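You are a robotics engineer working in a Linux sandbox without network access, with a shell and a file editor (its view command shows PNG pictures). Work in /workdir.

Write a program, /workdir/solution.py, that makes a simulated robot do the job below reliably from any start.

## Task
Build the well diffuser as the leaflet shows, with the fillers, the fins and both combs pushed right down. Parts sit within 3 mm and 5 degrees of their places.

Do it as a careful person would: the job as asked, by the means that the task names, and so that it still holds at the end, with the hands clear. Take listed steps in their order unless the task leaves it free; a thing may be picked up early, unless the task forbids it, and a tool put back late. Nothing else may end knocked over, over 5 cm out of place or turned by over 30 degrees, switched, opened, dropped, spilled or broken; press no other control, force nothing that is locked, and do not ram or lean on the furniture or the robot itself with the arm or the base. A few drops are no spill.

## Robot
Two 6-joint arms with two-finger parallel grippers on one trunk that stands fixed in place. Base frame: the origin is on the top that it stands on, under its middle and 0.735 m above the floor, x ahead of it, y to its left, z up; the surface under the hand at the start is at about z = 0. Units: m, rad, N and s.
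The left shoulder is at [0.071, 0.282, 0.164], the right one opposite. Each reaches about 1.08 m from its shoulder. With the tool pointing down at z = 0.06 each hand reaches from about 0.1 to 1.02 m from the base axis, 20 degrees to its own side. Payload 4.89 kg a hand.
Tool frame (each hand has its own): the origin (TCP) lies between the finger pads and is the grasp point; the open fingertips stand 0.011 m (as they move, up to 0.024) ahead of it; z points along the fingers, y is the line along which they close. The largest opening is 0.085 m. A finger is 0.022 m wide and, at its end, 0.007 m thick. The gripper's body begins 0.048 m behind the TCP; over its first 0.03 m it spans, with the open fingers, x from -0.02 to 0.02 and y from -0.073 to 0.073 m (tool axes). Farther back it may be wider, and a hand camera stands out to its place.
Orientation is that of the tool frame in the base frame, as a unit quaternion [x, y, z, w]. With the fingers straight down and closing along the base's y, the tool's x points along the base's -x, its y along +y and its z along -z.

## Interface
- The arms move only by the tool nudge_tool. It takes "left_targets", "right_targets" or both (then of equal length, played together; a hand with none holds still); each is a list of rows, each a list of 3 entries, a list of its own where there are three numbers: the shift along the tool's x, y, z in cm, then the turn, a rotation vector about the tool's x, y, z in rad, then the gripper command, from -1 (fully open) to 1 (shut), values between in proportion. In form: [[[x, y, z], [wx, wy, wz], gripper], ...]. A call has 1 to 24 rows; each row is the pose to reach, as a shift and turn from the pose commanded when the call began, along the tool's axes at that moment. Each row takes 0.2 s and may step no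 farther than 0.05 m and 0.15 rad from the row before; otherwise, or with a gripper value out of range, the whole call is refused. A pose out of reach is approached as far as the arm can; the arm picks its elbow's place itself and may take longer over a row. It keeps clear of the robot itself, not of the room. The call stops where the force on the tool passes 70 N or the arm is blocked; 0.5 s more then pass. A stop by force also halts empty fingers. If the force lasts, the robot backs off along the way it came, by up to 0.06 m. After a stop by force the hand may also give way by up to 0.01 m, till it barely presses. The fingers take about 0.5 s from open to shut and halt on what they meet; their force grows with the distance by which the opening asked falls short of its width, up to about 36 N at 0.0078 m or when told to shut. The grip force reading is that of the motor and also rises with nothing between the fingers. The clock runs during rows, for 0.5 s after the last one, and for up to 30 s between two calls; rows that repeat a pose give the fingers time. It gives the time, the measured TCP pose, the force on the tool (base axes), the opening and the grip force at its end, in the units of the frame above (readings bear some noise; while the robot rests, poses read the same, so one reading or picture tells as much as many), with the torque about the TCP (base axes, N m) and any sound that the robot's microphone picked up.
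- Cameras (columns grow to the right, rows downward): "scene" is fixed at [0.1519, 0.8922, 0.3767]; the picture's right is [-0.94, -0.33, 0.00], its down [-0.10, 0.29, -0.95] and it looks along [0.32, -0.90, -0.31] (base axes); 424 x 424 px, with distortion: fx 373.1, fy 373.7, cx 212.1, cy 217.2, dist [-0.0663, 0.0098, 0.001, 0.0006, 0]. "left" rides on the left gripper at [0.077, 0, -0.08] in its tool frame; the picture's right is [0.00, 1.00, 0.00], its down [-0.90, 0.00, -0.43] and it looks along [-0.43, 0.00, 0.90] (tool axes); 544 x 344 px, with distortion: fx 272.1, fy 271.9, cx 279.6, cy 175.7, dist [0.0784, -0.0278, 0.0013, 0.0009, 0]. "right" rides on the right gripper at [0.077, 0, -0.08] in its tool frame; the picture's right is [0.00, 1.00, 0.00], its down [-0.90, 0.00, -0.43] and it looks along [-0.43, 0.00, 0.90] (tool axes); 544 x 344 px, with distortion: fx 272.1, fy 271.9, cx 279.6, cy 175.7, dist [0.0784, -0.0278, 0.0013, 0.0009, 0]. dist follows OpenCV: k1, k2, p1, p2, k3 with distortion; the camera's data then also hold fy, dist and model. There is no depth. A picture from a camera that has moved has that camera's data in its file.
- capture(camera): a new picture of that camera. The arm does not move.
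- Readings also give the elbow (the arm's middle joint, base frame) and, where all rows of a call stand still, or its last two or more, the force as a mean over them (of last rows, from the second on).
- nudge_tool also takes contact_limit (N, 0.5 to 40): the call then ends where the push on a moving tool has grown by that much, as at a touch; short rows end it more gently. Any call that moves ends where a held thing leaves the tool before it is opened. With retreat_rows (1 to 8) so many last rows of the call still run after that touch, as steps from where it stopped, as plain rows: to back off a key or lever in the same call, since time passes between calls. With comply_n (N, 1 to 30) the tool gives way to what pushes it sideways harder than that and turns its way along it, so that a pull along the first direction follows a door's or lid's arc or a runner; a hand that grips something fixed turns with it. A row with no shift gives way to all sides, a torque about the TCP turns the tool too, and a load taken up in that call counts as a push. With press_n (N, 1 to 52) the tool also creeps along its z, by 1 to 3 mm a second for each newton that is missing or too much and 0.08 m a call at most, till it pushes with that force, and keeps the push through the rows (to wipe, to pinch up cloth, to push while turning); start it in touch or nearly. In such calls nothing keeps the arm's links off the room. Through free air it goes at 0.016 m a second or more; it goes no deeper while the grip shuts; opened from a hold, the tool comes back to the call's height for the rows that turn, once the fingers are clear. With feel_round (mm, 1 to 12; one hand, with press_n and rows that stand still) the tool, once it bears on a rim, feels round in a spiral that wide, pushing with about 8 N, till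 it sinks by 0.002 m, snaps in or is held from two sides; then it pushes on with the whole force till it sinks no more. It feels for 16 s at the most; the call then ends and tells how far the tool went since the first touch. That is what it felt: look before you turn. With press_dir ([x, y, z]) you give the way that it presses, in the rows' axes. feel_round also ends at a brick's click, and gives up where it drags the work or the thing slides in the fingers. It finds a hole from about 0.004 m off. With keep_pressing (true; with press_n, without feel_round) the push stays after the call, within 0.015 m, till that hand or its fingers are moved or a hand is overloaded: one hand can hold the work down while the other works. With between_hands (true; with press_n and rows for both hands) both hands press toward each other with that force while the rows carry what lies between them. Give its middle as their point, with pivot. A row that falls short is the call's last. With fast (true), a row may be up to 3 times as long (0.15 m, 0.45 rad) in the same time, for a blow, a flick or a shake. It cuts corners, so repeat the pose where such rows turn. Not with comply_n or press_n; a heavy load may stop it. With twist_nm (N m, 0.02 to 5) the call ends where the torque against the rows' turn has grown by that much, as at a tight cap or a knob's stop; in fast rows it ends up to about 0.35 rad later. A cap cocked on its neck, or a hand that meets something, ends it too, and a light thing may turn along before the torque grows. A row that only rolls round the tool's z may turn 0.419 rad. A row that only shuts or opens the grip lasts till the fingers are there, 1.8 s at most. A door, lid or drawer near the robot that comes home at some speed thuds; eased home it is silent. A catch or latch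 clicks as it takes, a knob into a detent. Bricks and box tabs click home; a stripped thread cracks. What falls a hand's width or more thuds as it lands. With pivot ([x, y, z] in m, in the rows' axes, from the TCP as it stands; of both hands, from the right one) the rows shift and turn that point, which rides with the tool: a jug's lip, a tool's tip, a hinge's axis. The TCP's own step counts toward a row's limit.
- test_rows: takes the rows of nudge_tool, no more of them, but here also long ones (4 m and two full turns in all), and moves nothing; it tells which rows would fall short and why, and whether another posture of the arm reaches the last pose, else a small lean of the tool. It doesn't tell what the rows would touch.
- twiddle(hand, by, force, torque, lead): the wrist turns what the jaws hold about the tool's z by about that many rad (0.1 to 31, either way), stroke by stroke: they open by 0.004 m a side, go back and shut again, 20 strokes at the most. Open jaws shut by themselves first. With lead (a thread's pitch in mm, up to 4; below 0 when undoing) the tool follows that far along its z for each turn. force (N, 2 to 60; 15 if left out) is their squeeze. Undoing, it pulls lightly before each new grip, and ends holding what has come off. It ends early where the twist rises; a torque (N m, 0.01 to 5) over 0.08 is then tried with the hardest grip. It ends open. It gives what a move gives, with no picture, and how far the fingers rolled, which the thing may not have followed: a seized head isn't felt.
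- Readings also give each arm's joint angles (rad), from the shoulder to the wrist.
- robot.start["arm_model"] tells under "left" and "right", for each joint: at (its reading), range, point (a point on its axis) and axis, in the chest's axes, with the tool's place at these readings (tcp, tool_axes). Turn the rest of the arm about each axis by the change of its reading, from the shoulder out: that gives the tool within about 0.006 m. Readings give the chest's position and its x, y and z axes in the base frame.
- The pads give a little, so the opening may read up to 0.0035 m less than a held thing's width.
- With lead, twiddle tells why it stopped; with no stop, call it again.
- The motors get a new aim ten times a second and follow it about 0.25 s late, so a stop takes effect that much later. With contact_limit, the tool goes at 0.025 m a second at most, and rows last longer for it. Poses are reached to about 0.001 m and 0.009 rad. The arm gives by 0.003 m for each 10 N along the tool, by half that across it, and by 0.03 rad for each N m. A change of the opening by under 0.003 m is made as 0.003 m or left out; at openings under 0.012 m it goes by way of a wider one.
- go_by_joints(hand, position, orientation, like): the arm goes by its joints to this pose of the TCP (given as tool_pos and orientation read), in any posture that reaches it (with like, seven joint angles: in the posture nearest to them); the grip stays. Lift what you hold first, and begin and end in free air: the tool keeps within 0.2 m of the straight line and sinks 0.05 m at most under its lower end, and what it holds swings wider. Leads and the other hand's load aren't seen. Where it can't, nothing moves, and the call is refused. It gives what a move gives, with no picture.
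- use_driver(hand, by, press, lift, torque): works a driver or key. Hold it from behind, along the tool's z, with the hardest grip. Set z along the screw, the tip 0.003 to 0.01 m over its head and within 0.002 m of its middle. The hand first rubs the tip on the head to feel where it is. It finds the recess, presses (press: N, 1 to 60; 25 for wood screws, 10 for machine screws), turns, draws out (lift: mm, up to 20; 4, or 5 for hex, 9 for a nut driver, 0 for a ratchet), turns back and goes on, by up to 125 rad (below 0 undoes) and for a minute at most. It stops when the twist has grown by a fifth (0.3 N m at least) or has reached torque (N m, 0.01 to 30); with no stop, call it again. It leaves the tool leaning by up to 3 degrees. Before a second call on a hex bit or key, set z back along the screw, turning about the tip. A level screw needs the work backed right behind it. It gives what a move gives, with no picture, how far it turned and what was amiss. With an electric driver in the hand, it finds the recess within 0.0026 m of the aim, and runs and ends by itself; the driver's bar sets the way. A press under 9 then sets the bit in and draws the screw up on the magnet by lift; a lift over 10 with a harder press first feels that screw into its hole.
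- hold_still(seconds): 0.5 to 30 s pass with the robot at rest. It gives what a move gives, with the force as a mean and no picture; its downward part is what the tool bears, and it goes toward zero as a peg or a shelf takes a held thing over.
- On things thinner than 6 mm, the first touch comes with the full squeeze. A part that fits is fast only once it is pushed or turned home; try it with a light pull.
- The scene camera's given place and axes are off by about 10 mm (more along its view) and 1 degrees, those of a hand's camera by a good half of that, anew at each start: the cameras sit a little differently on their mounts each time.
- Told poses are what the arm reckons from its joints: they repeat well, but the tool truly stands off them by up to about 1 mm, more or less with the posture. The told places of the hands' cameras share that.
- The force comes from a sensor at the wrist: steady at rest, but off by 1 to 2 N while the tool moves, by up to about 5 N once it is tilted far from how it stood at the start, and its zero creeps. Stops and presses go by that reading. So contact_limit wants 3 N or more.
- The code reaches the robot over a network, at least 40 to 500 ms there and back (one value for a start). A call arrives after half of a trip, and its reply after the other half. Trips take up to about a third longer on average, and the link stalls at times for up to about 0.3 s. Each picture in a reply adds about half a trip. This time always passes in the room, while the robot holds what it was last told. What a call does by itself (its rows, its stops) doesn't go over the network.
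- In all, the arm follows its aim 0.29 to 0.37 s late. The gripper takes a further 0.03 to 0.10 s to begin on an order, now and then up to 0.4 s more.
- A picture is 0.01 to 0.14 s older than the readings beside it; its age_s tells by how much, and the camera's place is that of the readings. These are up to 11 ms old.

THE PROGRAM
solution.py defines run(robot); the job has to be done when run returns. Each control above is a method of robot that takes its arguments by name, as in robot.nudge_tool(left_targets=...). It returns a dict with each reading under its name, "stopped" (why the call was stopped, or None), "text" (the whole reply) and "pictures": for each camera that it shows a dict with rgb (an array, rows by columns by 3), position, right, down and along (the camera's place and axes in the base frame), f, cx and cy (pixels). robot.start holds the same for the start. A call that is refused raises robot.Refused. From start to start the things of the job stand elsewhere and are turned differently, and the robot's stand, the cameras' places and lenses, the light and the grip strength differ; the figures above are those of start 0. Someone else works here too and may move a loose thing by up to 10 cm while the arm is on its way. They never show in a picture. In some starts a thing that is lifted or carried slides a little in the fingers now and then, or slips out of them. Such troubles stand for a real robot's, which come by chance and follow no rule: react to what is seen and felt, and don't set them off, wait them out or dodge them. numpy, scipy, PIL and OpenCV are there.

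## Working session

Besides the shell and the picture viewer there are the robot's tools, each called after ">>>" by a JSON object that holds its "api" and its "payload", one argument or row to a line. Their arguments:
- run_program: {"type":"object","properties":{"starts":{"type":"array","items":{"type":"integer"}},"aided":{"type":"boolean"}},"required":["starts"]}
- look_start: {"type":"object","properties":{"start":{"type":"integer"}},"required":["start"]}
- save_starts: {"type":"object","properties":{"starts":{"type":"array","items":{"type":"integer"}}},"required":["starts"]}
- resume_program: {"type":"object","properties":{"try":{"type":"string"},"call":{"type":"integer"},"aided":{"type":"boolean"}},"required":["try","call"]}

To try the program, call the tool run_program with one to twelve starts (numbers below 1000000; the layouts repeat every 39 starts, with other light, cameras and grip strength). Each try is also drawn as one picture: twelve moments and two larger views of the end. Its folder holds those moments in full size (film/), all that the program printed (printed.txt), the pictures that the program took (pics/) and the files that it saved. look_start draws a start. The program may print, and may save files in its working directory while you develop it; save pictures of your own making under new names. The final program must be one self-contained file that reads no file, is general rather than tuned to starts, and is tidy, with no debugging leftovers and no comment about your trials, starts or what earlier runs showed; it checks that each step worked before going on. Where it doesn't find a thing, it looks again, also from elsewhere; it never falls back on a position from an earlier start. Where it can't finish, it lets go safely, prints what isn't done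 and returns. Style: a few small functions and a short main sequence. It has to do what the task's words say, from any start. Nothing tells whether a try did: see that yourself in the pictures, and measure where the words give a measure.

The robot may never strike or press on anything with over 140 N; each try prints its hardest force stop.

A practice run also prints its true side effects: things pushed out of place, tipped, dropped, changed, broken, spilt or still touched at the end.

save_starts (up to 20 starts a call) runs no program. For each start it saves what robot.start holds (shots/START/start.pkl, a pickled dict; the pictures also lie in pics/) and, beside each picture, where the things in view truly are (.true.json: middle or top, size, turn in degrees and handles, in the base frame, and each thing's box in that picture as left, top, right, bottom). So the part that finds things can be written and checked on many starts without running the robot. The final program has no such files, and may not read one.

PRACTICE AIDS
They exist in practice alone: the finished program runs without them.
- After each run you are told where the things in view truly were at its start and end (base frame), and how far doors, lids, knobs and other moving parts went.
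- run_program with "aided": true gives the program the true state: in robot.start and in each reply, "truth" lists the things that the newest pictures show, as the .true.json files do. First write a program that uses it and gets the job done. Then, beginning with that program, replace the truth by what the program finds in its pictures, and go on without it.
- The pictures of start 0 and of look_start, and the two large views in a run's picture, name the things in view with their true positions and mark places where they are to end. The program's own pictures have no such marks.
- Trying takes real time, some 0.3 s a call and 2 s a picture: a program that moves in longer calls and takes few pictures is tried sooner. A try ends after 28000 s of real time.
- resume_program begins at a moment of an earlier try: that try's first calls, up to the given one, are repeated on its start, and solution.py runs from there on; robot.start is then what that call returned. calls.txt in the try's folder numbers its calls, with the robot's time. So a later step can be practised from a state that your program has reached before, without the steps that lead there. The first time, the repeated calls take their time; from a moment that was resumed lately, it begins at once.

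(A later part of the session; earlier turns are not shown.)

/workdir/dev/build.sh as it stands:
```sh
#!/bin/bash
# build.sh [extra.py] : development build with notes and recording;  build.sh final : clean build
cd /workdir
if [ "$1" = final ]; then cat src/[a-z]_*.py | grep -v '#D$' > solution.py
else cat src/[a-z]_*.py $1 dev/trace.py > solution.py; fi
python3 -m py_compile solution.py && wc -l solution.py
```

```bash
cd /workdir && cat src/d_arm.py
```

```text
# ---------------------------------------------------------------- one arm

WRIST_OFFSET = 0.134
TRAVEL_HEIGHT = 0.2
HIGH = 0.42
GIVE = 0.00042  # how far the aim runs ahead of the hand for each newton of a push


class Stuck(Exception):
    """The job cannot go on."""


class Dropped(Exception):
    """A part has left the fingers of the arm that is given."""


class Arm:
    def __init__(self, robot, side):
        self.robot, self.side = robot, side
        self.base = np.array(robot.start["arm_model"][side]["point"][0][:2])
        self.out = np.sign(self.base[1])
        self.mount, self.calibrated = CAMERA_MOUNT, False
        self.opening = FULL_OPENING
        self.bias = np.zeros(3)
        self.parked = None
        self.holding = None  # the opening on the part in the hand
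        self.read(robot.start)
        self.aim = self.tool  # the pose last commanded, from which rows count

    def read(self, reply):
        def get(name):
            return np.array(reply[f"{self.side}_{name}"], float)

        self.tool = pose(get("tool_pos") + self.bias, Rotation.from_quat(get("orientation")).as_rotvec())
        self.force, self.width = get("ft_force"), float(get("grip_width"))
        self.stopped = reply["stopped"] or "out of reach" in reply.get("text", "")
        if self.stopped:
            self.aim = self.tool
        if self.holding and (self.width < self.holding - 0.002 or "left the tool" in reply["text"]):
            self.holding = None
            raise Dropped(self)

    def unfold(self):
        """Bring an arm that starts bent over backwards, or with its wrist flipped, into the usual posture."""
        model = self.robot.start["arm_model"][self.side]
        start, tool = np.array(model["at"]), self.tool
        if start[5] > 0 and abs(wrap(self.heading(tool) + self.out * start[0])) < 0.5:
            return
        points = np.add(model["point"], self.robot.start["chest position"])
        upright = start[0], -0.5, 0, 1.0, 0.5, np.pi / 2, 0
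        turned = min(start[0], 0), *upright[1:]
        for angles in np.vstack([np.linspace(start, upright, 4)[1:], np.linspace(upright, turned, 4)[1:]]):
            T = tool
            for point, axis, change in reversed([*zip(points, np.array(model["axis"]), angles - start)]):
                T = pose(point, change * axis) @ pose(-point) @ T
            with suppress(self.robot.Refused):
                orientation = Rotation.from_matrix(T[:3, :3]).as_quat().tolist()
                self.read(self.robot.go_by_joints(hand=self.side, position=T[:3, 3].tolist(), orientation=orientation, like=angles.tolist()))
        self.aim = self.tool
        self.move(self.facing(self.heading(self.tool), 0.4, HIGH))

    def look(self):
        view = View(self.robot.capture(camera=self.side)["pictures"][self.side], self.mount, self.width)
        self.bias += 0.5 * (view.tool[:3, 3] - self.tool[:3, 3])
        self.tool = view.tool
        return view

    def rows(self, poses):
        grip = float(np.clip(1 - 2 * self.opening / FULL_OPENING, -1, 1))
        rows, last = [], np.zeros(3)
        for T in poses:
            step = inv(self.aim) @ T
            turn = turn_of(step)
            if np.linalg.norm(turn - last) > np.pi:
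                turn *= 1 - 2 * np.pi / np.linalg.norm(turn)
            rows.append([(100 * step[:3, 3]).tolist(), turn.tolist(), grip])
            last = turn
        return {f"{self.side}_targets": rows}

    def move(self, *goals, pace=0.04, **options):
        """Go straight through some poses; False if the arm was stopped or fell short."""
        poses, last = [], self.aim
        for goal in goals:
            step = inv(last) @ goal
            n = int(max(np.linalg.norm(step[:3, 3]) / pace, np.linalg.norm(turn_of(step)) / 0.13)) + 1
            poses += [between(last, goal, (k + 1) / n) for k in range(n)]
            last = goal
        self.parked = None
        while poses:
            turns = [np.linalg.norm(turn_of(inv(self.aim) @ T)) for T in poses[:24]]
            n = next((k for k, turn in enumerate(turns) if turn > 2.5), len(turns))
            rows, self.aim, poses = self.rows(poses[:n]), poses[n - 1], poses[n:]
            self.read(self.robot.nudge_tool(**rows, **options))
            miss = inv(self.tool) @ self.aim
            if self.stopped or np.linalg.norm(miss[:3, 3]) > 0.015 or np.linalg.norm(turn_of(miss)) > 0.05:
                if "contact_limit" not in options: note("move ended", self.stopped, miss[:3, 3] * 1e3)  #D
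                return False
        return True

    def settle(self, goal, via=()):
        """Go to a pose in free air, and correct the landing as far as the arm's steps allow; False if it fell short."""
        if not self.move(*via, goal, pace=0.01):
            return False
        for _ in range(3):
            slip, turn = (self.tool - goal)[:3, 3], turn_of(self.tool @ inv(goal))
            slip, turn = slip * (np.abs(slip) > 0.00065), turn * (np.abs(turn) > 0.0055)
            if not slip.any() and not turn.any():
                break
            aim = pose(turn=0.6 * turn) @ self.aim
            aim[:3, 3] = self.aim[:3, 3] + 0.6 * slip
            self.aim = aim
            self.move(goal)
        return True

    def push(self, force, stroke=None, **options):
        """Press straight down with some force, on the spot or along a level stroke, then ease off."""
        poses = [self.aim] * 6 + ([] if stroke is None else [pose(s * stroke) @ self.aim for s in np.linspace(0, 1, 16)])
        self.read(self.robot.nudge_tool(**self.rows(poses), press_n=force, press_dir=(-self.aim[2, :3]).tolist(), **options))
        reached, felt = self.tool, np.clip(self.force[2], 0, force)
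        self.aim = raised(reached, -GIVE * felt)
        self.move(raised(reached, -0.001))
        note("  push", felt, "->", self.force, (self.tool - reached)[:3, 3] * 1e3)  #D

    def fingers(self, opening, **options):
        self.opening, self.holding = opening, None
        self.move(self.aim, **options)

    def grip(self, width):
        """Shut the fingers; whether they hold something of that width."""
        self.fingers(0)
        note("gripped", self.width)  #D
        if -0.002 < self.width - width < 0.0015:
            self.holding = self.width
        return self.holding is not None

    def heading(self, T):
        """Direction of the arm's plane with the tool at T."""
        wrist = apply(T, (0, 0, -0.242))[:2] - self.base
        return np.arctan2(wrist[1], wrist[0]) + self.out * np.arcsin(min(WRIST_OFFSET / np.linalg.norm(wrist), 1))

    def facing(self, heading, ahead, height):
        """The upright tool pose that has the arm's plane in that direction."""
        at = apply(flat(*self.base, 0, heading), (ahead, -self.out * WRIST_OFFSET, height))
        return hand_down(at, heading)

    def shoulder(self, heading):
        """Where the shoulder's housing hangs, low over the bench."""
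        return apply(flat(*self.base, 0, heading), (0, -self.out * 0.138, 0))[:2]

    def route(self, goal, height, start=None):
        """Waypoints up to a height, over and round the arm's own foot, and down to the goal."""
        start = self.aim if start is None else start
        ends = [lifted(T, height) for T in (start, goal)]
        yaws = [self.heading(T) + wrap(yaw_of(T) - self.heading(T)) for T in (start, goal)]
        tilts = [flat(0, 0, 0, -yaw_of(T)) @ T for T in ends]
        a, b = (complex(*(T[:2, 3] - self.base)) for T in ends)
        way = []
        for s in np.linspace(0, 1, min(int(max(abs(b - a) / 0.12, abs(yaws[1] - yaws[0]) / 0.5)), 5) + 2):
            spot = (1 - s) * a + s * b
            if abs(np.angle(b) - np.angle(a)) > 1.5:
                spot = abs(spot) * np.exp(1j * ((1 - s) * np.angle(a) + s * np.angle(b)))
            if 0 < s < 1:
                spot *= max(1, 0.32 / abs(spot))
            T = flat(0, 0, 0, (1 - s) * yaws[0] + s * yaws[1]) @ between(*tilts, s)
            T[:3, 3] = *(self.base + (spot.real, spot.imag)), (1 - s) * ends[0][2, 3] + s * ends[1][2, 3]
            way.append(T)
        return way + [goal]

    def reaches(self, way):
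        try:
            return "every row is in reach" in self.robot.test_rows(**self.rows(way[-24:]))["text"]
        except self.robot.Refused:
            return False


def backed_off(T, distance):
    return T @ shift(z=-distance)


def raised(T, height):
    return shift(z=height) @ T


def past_wall(T):
    """How far the hand or the wrist goes past the line that keeps them off the wall behind the bench."""
    return max(0, *(x + 0.12 * abs(y) - 0.63 for x, y, _ in apply(T, [(0, 0, 0), (0, 0, -0.242)])))


def lifted(T, height):
    """A pose drawn back to some height, or raised to it where the wall is behind it."""
    rise = max(height - T[2, 3], 0)
    back = backed_off(T, rise / max(-T[2, 2], 0.7))
    return raised(T, rise) if past_wall(back) else back


def round_about(low, high):
    """A way up and down between two poses, a little to all sides of them, for testing reach with a margin."""
    sides = 0.006 * np.array([(1, 0), (0, 1), (-1, 0), (0, -1)])
    return [shift(x, y) @ T for k, (x, y) in enumerate(sides) for T in (low, high)[::(-1) ** k]]


def aimed(at, distance, yaw, pitch):
    """The tool pose whose camera has a point in the free upper part of its picture."""
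    T = hand_down((0, 0, 0), yaw, pitch)
    T[:3, 3] = np.array(at) - apply(T @ CAMERA_MOUNT, distance * np.array([0, -0.14, 0.99]))
    return T


def fingertip(opening):
    """How far the fingertips stand ahead of the tool's origin."""
    return 0.0238 - 2.2 * (opening - 0.01) ** 2


def hand_boxes(width):
    """The room that the hand takes up while it shuts on something, in the tool's frame."""
    boxes = [Box((0.08, 0.08, 0.2), shift(z=-0.16)), Box((0.04, max(0.135, 0.075 + width), 0.04), shift(z=-0.068)),
             Box((0.05, 0.06, 0.04), shift(0.08, 0, -0.09))]
    for breadth, thickness, start, end in ((0.022, 0.013, 0, 0.02), (0.024, 0.021, 0.02, 0.038), (0.038, 0.038, 0.038, 0.075)):
        boxes += [Box((breadth, thickness, end - start), shift(0, side * (width + thickness) / 2, fingertip(width) - (start + end) / 2))
                  for side in (-1, 1)]
    return boxes
```

```bash
cd /workdir && cat src/e_bench.py; cat dev/trace.py; cat dev/g.py
```

```text
# ---------------------------------------------------------------- the bench

SURVEY = [(0.3, 0.25), (0.28, -0.2), (0.4, -0.35), (0.25, -0.7), (0.4, 0.05), (0.12, -0.12), (0.3, 0.6)]
ROUND_TRIP = [(0, 0.35, 0.42, 0), (0.6, 0.3, 0.3, -0.08), (1.4, 0.3, 0.24, 0), (0, -0.1, 0.24, 0.06),  # yaw, pitch, distance, aside
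              (-1.3, 0.3, 0.24, 0), (-0.6, 0, 0.26, 0), (-1.5, -0.25, 0.28, 0), (1.5, -0.25, 0.28, 0)]
MAST = (0.0, 0.0)


class Bench:
    """What is known of the things on the bench, and the two arms that work there."""

    def __init__(self, robot):
        self.arms = [Arm(robot, "left"), Arm(robot, "right")]
        self.board = None
        self.fitted = []  # in the board's frame
        self.loose = []
        self.stray = None  # a part that has fallen
        self.stands = {}

    def assembly(self):
        return [] if self.board is None else [box.moved(self.board) for box in (BOARD, *self.fitted)]

    def solids(self, without=None):
        return [box for box in (*self.assembly(), *self.loose, *self.stands.values(), self.stray) if box and box is not without]

    def remove(self, part):
        self.loose, self.stray = [other for other in self.loose if other is not part], None

    def other(self, arm):
        return self.arms[arm is self.arms[0]]

    def nearest_first(self, at):
        return sorted(self.arms, key=lambda arm: np.linalg.norm(arm.base - at[:2]))

    # ------------------------------------------------------------ room to move

    def shoulder_free(self, arm, headings, without=None):
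        """Whether the shoulder's housing misses the tall parts while the arm turns through these headings."""
        swept = np.array([(*arm.shoulder(h), 0.077) for h in (arm.heading(arm.aim), *np.linspace(min(headings), max(headings), 50))])
        gaps = [box.distance(swept) for box in self.solids(without) if box.height > 0.077]
        return all(gap.min() > min(0.028, gap[0] - 0.002) for gap in gaps)

    def load_free(self, arm, way, load):
        """Whether a held part misses the robot's own columns along a way."""
        other = self.other(arm)
        for A, B in zip(way, way[1:]):
            for T in (between(A, B, s) for s in (0, 0.33, 0.67, 1)):
                box, z = load.moved(T), (T @ load.place)[2, 3]
                spots = [(*foot, z) for foot in (MAST, arm.base, other.base)]
                spots += [(*one.shoulder(one.heading(tool)), max(z, 0.12)) for one, tool in ((arm, T), (other, other.tool))]
                if np.any(box.distance(spots) < (0.05, 0.08, 0.08, 0.075, 0.075)):
                    return False
        return True

    def hand_room(self, T, width, without=None):
        """The least gap between the hand and the bench top or any known thing."""
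        hand = [box.moved(T) for box in hand_boxes(width)]
        gaps = [box.corners()[:, 2].min() for box in hand]
        for thing in self.solids(without) + dowels(self.board):
            if thing.distance(T[:3, 3]) < 0.2:
                points = thing.edges(thing.place[:3, 3] + (0, 0, 1))[:, :3]
                gaps += [min(box.distance(points).min(), thing.distance(box.corners()).min()) for box in hand]
        return min(gaps)

    def clearing(self, way, load):
        """The height of the hand at which a held part just clears the things along a way."""
        spots = np.vstack([np.linspace(A[:3, 3], B[:3, 3], 4) for A, B in zip(way, way[1:])]) * (1, 1, 0)
        reach = np.linalg.norm(load.corners(), axis=1).max()
        top = max([box.height for box in self.solids() if box.distance(spots).min() < reach + 0.04], default=0)
        hang = max(T[2, 3] - load.moved(T).corners()[:, 2].min() for T in way)
        return top + hang + 0.02 + 0.12 * load.size[0]

    def way_to(self, arm, goal, height=TRAVEL_HEIGHT, load=None, beyond=(), without=None):
        """A way that the arm can take to a pose and on through some more, or None."""
        def route(height, by_hub):
            hub = arm.facing(-0.3 * arm.out, 0.4, height + 0.05)
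            return arm.route(hub, height) + arm.route(goal, height, hub) if by_hub else arm.route(goal, height)

        if any(past_wall(T) for T in (goal, *beyond)):
            return None
        for by_hub in (False, True):
            way = route(height, by_hub)
            if load is not None:
                way = route(self.clearing(way, load), by_hub)
            whole = [*way, *beyond]
            if not self.shoulder_free(arm, [arm.heading(T) for T in whole], without):
                return None
            if max(map(past_wall, way)) > past_wall(arm.aim) + 0.01:
                continue
            if (load is None or self.load_free(arm, whole, load)) and arm.reaches(whole):
                return way
        return None

    def travel(self, arm, goal, height=TRAVEL_HEIGHT, load=None, beyond=()):
        way = self.way_to(arm, goal, height, load, beyond)
        return way is not None and arm.move(*way)

    def park(self, arm, turn=1.3):
        """Swing an arm up and outwards, as far as its shoulder has room."""
        if arm.parked == turn:
            return
        now = arm.heading(arm.tool)
        if self.board is None:
            heading = arm.out * max(arm.out * now, 0)
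        else:
            headings = arm.out * np.arange(turn, -0.5, -0.1)
            heading = next((h for h in headings if self.shoulder_free(arm, [now, h - 0.05, h + 0.05])), now)
        if not any(self.travel(arm, arm.facing(heading, 0.46, HIGH), height) for height in (0.3, TRAVEL_HEIGHT, HIGH)):
            raise Stuck(f"the {arm.side} arm cannot make room")
        arm.parked = turn

    def take_over(self, arm, part=None):
        """Park the other arm, and farther round if a part stands at its foot."""
        other = self.other(arm)
        self.park(other, 2.4 if part and part.distance((*other.base, part.place[2, 3])) < 0.22 else 1.3)

    # ------------------------------------------------------------ finding things

    def overviews(self, first=None):
        """Pictures from high up, over one spot after another."""
        for x, y in ([] if first is None else [first[:2]]) + SURVEY:
            spot = min(x, 0.41 - 0.12 * abs(y)), y
            for arm in self.nearest_first(np.array(spot)):
                self.take_over(arm)
                arm.opening = 0.016
                if any(self.travel(arm, aimed((*spot, 0), 0.54, yaw, 0.35), 0.32) for yaw in (0, -1.0 * arm.out)):
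                    yield arm, arm.look()
                    break

    def views_round(self, arm, at, turn=0.0):
        """Pictures of a spot from several sides."""
        arm.opening = 0.016
        towards = np.arctan2(*(at[:2] - arm.base)[::-1]) + turn
        for yaw, pitch, distance, aside in ROUND_TRIP:
            if self.travel(arm, aimed(apply(flat(*at, towards), (0, aside, 0)), distance, towards + yaw, pitch), 0.16):
                yield arm.look()

    def side_views(self, arm):
        """Pictures from either side of where the hand is, to which it comes back each time."""
        above = arm.aim
        for way in (1, -1):
            if self.travel(arm, above @ shift(y=0.08 * way), 0):
                view = arm.look()
                if not self.travel(arm, above, 0):
                    return
                yield view

    def spot_board(self, view):
        """Take the empty board's rough pose from a picture that shows enough of it."""
        mask = ndimage.grey_closing(evidence(view, "beech"), 9)
        for near, _ in blobs(view, mask > 0.7, BOARD_TOP, 0.1):
            score, place = locate(view, mask, [BOARD], near, 0.12, HALF_TURN, 0.004, 0.012)
            note("board outline", score)  #D
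            if score > 0.5 and fit_board(view, place, [], [], (0.01, 0.01, 0.02, 1e-6, 1e-6, 0.1), (5, 4, 3, 2))[0] > 0.5:
                self.board = place
                return True
        return False

    def spot_parts(self, view, kind):
        """Add the parts of a kind that a picture shows to the loose ones."""
        known = [box for box in self.solids() if getattr(box, "kind", None) != kind and box is not self.stands.get(kind)]
        count = self.missing(kind) if kind in ROWS else 1
        for score, place in sorted(sightings(view, kind, count, known), key=lambda sighting: -sighting[0]):
            parts = [part.moved(place) for part in standing(kind, count)]
            if score < 0.45 or not self.missing(kind) or any(box.distance(parts[0].place[:3, 3]) < 0.01 for box in self.loose):
                continue
            share = 1
            if kind not in ROWS:
                parts[0].place, share, _ = fit_pose([view], parts[0].outline, parts[0].place, LEVEL, known, (3, 2, 2))
            note("sighting", kind, score, share, place[:2, 3])  #D
            if share > 0.65:
                self.loose += parts
                if kind in ROWS and count == ROWS[kind][0]:
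                    self.stands[kind] = Box(ROWS[kind][2], place @ shift(z=ROWS[kind][2][2] / 2))

    def missing(self, kind):
        return sum(want == kind for want, _ in LEAFLET) - sum(part.kind == kind for part in (*self.fitted, *self.loose))

    def survey(self):
        """Find the board, learn from it how the cameras sit, and find the parts."""
        seen = []
        for arm, view in self.overviews():
            seen.append((arm, view))
            if self.board is None and not self.spot_board(view):
                continue
            while seen:
                arm, view = seen.pop()
                self.calibrate(arm)
                view.mount = arm.mount
                for kind in ("fin", "comb", "low filler", "middling filler", "high filler"):
                    if self.missing(kind):
                        self.spot_parts(view, kind)
            if not any(self.missing(kind) for kind in KINDS):
                break
        if self.board is None:
            raise Stuck("the board was not found")
        if "fin" in self.stands:
            self.search("fin", self.stands["fin"].place[:3, 3])

    def search(self, kind, first=None):
        """Look anew for the loose parts of a kind; False, with nothing changed, if none is seen standing."""
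        before = self.loose
        for _, view in self.overviews(first):
            self.loose = [part for part in before if part.kind != kind]
            self.spot_parts(view, kind)
            if any(part.kind == kind for part in self.loose):
                return True
            self.loose = before
        return False

    def find_stray(self, kind, near, likely):
        """Look from all round for a part that has fallen near some spot, and again while that leaves a doubt."""
        best, found = 0.4, None
        for turn in (0, 0.3, -0.3):
            views = []
            for arm in self.nearest_first(near):
                if len(views) < 5 and np.linalg.norm(arm.base - near[:2]) < 0.85 and self.calibrate(arm):
                    self.take_over(arm)
                    views += self.views_round(arm, np.array([*near[:2], 0.03]), turn)
            if len(views) < 2:
                break
            if np.linalg.norm(self.board[:2, 3] - near[:2]) < 0.25:
                self.sight_board(views[0])
            part, score = locate_stray(views, kind, self.solids(), near, [found.place, *likely] if found else likely)
            note("stray", score, part.place[:3, 3], part.place[2, :3]); true_stray(part)  #D
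            central = np.linalg.norm(part.place[:2, 3] - near[:2]) < 0.1
            if score > best or central and score > 0.8:
                best, found = score, part
            if central and score > 0.8:
                break
            near = (found or part).place[:3, 3]
        if not found:
            raise Stuck(f"a fallen {kind} was not found")
        self.stray = found

    def calibrate(self, arm):
        """Look at the board from several sides to learn how this hand's camera sits."""
        if arm.calibrated or np.linalg.norm(self.board[:2, 3] - arm.base) > 0.85:
            return arm.calibrated
        self.take_over(arm)
        views = []
        for view in self.views_round(arm, apply(self.board, (0, 0, BOARD_TOP))):
            if views or self.fitted or self.spot_board(view):
                board, share, _ = calibrate(views + [view], self.board, self.fitted)
                note("calibrating", arm.side, len(views), share, board[:2, 3], yaw_of(board), (inv(CAMERA_MOUNT) @ view.mount)[:3, 3] * 1e3)  #D
                views = views + [view] if share > 0.85 else []
                if views:
                    self.board, arm.mount = board, view.mount
            if len(views) == 5:
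                break
        arm.calibrated = len(views) >= 4
        return arm.calibrated

    def sight_board(self, view, hidden=()):
        """Measure the board anew, which may have been moved; False if the picture does not show it well."""
        mask, outline = evidence(view, "any", hidden), self.board
        for reach, turn in ((0.11, 0.5), (0.05, 0.2), (0.02, 0.08)):
            yaws = yaw_of(outline) + np.linspace(-turn, turn, 11)
            _, outline = locate(view, mask, [BOARD, *self.fitted], outline[:2, 3], reach, yaws, 0.0025, 0.012)
        share, board = fit_board(view, self.board, self.fitted, hidden, LEVEL, (4, 2, 2))
        if apart(BOARD, outline, board) > 0.012:
            share, board = max((share, board), fit_board(view, outline, self.fitted, hidden, LEVEL, (8, 4, 2, 2)), key=lambda fit: fit[0])
        note("board", share, "outline %.0f" % (apart(BOARD, outline, board) * 1e3), (inv(self.board) @ board)[:2, 3] * 1e3, yaw_of(inv(self.board) @ board) * 1e3)  #D
        if share > (0.55 if apart(BOARD, outline, board) < 0.012 else 0.75):
            self.board = board
            return True
        return False

    def sight_part(self, arm, part):
        """Measure anew a standing part under the hand; False if it is not about where it was."""
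        above = arm.look()
        for beside in self.side_views(arm) if part.thin else [None]:
            place = fit_standing(above, beside, part, self.assembly(), self.solids(part))
            if place is not None:
                part.place = place
                return True
        return False

    def sits(self, arm, kind, side):
        """Whether a part under the hand is seen in its place."""
        above = arm.look()
        leans(above)  #D
        self.sight_board(above, [Part(kind, self.board @ side)])
        part = Part(kind, self.board @ side)
        if part.thin:
            return any(seated(above, beside, part, self.assembly()) for beside in self.side_views(arm))
        top = [[(x, y, part.size[2] / 2) for x in np.linspace(-0.036, 0.036, 40)] for y in (-0.004, 0.004)]
        found = sample(evidence(above, part.wood), above.project(apply(part.place, top)), 0.5)
        note("check", np.sum(found > 0.5), np.sum(found < 0.5))  #D
        return np.sum(found > 0.5) > 1.5 * np.sum(found < 0.5) + 8

    def inspect(self):
        """Take the hand up clear of the finished work, and have a last look at it."""
        arm = next(arm for arm in self.nearest_first(self.board[:3, 3]) if arm.calibrated)
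        self.take_over(arm)
        if not any(self.sight_board(view) for view in self.views_round(arm, self.board[:3, 3])):
            raise Stuck("the finished work does not look as the leaflet shows")


import pickle as _pk, zlib as _z, traceback as _tb
_run = run
_CALLS = []; _NOTES = []; _ECHO = False
def note(*a):
    def f(x):
        if isinstance(x, np.ndarray): return np.array2string(x, precision=3 if np.abs(x).max() < 1.0 and x.size<4 else 1, suppress_small=True)
        if isinstance(x, (float, np.floating)): return '%.3g' % x
        return str(x)
    _NOTES.append(' '.join(['[%d]' % len(_CALLS), *map(f, a)]))
    if _ECHO: print(_NOTES[-1])
def truth(arm, held):
    T = [t for t in _CALLS[-1][2].get('truth', []) if held.kind.split()[-1] in t['name']]
    if T:
        t = min(T, key=lambda t: np.linalg.norm(t['centre'] - arm.tool[:3, 3])); P = arm.tool @ held.place
        note('true in hand', apply(inv(P), t['centre']) * 1e3, 'tilt', t['tilt'])
def leans(arm):
    note('leans', [t['tilt'] for t in _CALLS[-1][2].get('truth', []) if t['name'] == 'plywood fin' and t['tilt']])
class _Proxy:
    def __init__(self, robot): self._r = robot; self.start = robot.start; self.Refused = robot.Refused
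    def __getattr__(self, name):
        def call(**kw):
            try: r = getattr(self._r, name)(**kw)
            except self.Refused as e:
                _CALLS.append((name, kw, ('refused', str(e)))); note('REFUSED', name, str(e)[:150]); raise
            _CALLS.append((name, kw, r))
            t = r.get('text', '')
            for line in t.split('\n'):
                if any(w in line for w in ('sound', 'thud', 'click', 'left the', 'slipped', 'heard')): note('TEXT', line[:200])
            return r
        return call
def run(robot):
    try: _run(_Proxy(robot))
    except Exception: print(_tb.format_exc())
    finally: open('notes.txt', 'w').write('\n'.join(_NOTES) + '\n'); _pk.dump((robot.start, _CALLS), open('calls.pkl', 'wb'))
def true_stray(part):
    T = [t for c in _CALLS[-8:] if isinstance(c[2], dict) for t in c[2].get('truth', []) if part.kind in t['name'].replace(' well', '')]
    if T:
        t = min(T, key=lambda t: np.linalg.norm(t['centre'] - part.place[:3, 3]))
        note('true stray off', (t['centre'] - part.place[:3, 3]) * 1e3, 'tilt', t['tilt'], 'mine %.0f' % np.degrees(np.arccos(np.clip(part.place[2, 2], -1, 1))), t['foot_top_z'])
"""g.py batch : margins and anomalies"""
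import sys,glob,re,numpy as np
np.set_printoptions(precision=2,suppress=True,linewidth=200)
def nums(s): return [float(x) for x in re.findall(r'-?\d+\.?\d*(?:e-?\d+)?',s[s.index(']')+1:])]
for d in sorted(sum([glob.glob(f'/workdir/runs/{b}_*') for b in sys.argv[1:]],[])):
    L=[re.sub(' +',' ',l.strip()) for l in open(d+'/notes.txt')]
    G=lambda w:[nums(l) for l in L if l.split('] ',1)[-1].startswith(w)]
    ends=[n[0] for n in G('ends')]; seat=np.abs(G('seated')); hand=[n for a,l in zip(L,L[1:]) if 'held' in l and 'true in hand' in a for n in [nums(a)]]
    board=[n[0] for n in G('board ') if len(n)>1]
    print(d.split('/')[-1],'takes',len(G('==')),'ends>=%.2f'%min(ends,default=9),'seat',seat.max(0) if len(seat) else '','board>=%.2f'%min(board,default=9),'inhand',np.abs(hand).max(0)[:3] if hand else '',
      'arms',''.join(l.split(' at ')[0].split()[-1][0] for l in L if '==' in l),open(d+'/printed.txt').read().strip()[-150:])
    for l in L:
        if re.search('move ended|felt|fed False|pinch False|DROPPED|TEXT|REFUSED|stray [0-9]|INJ|drag',l) or ('ends' in l and nums(l)[0]<0.5) or ('pressed down' in l and max(nums(l),default=9)>1.5): print('    ',l[:140])
```

```bash
cd /workdir && dev/build.sh
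```

```text
1660 solution.py
```

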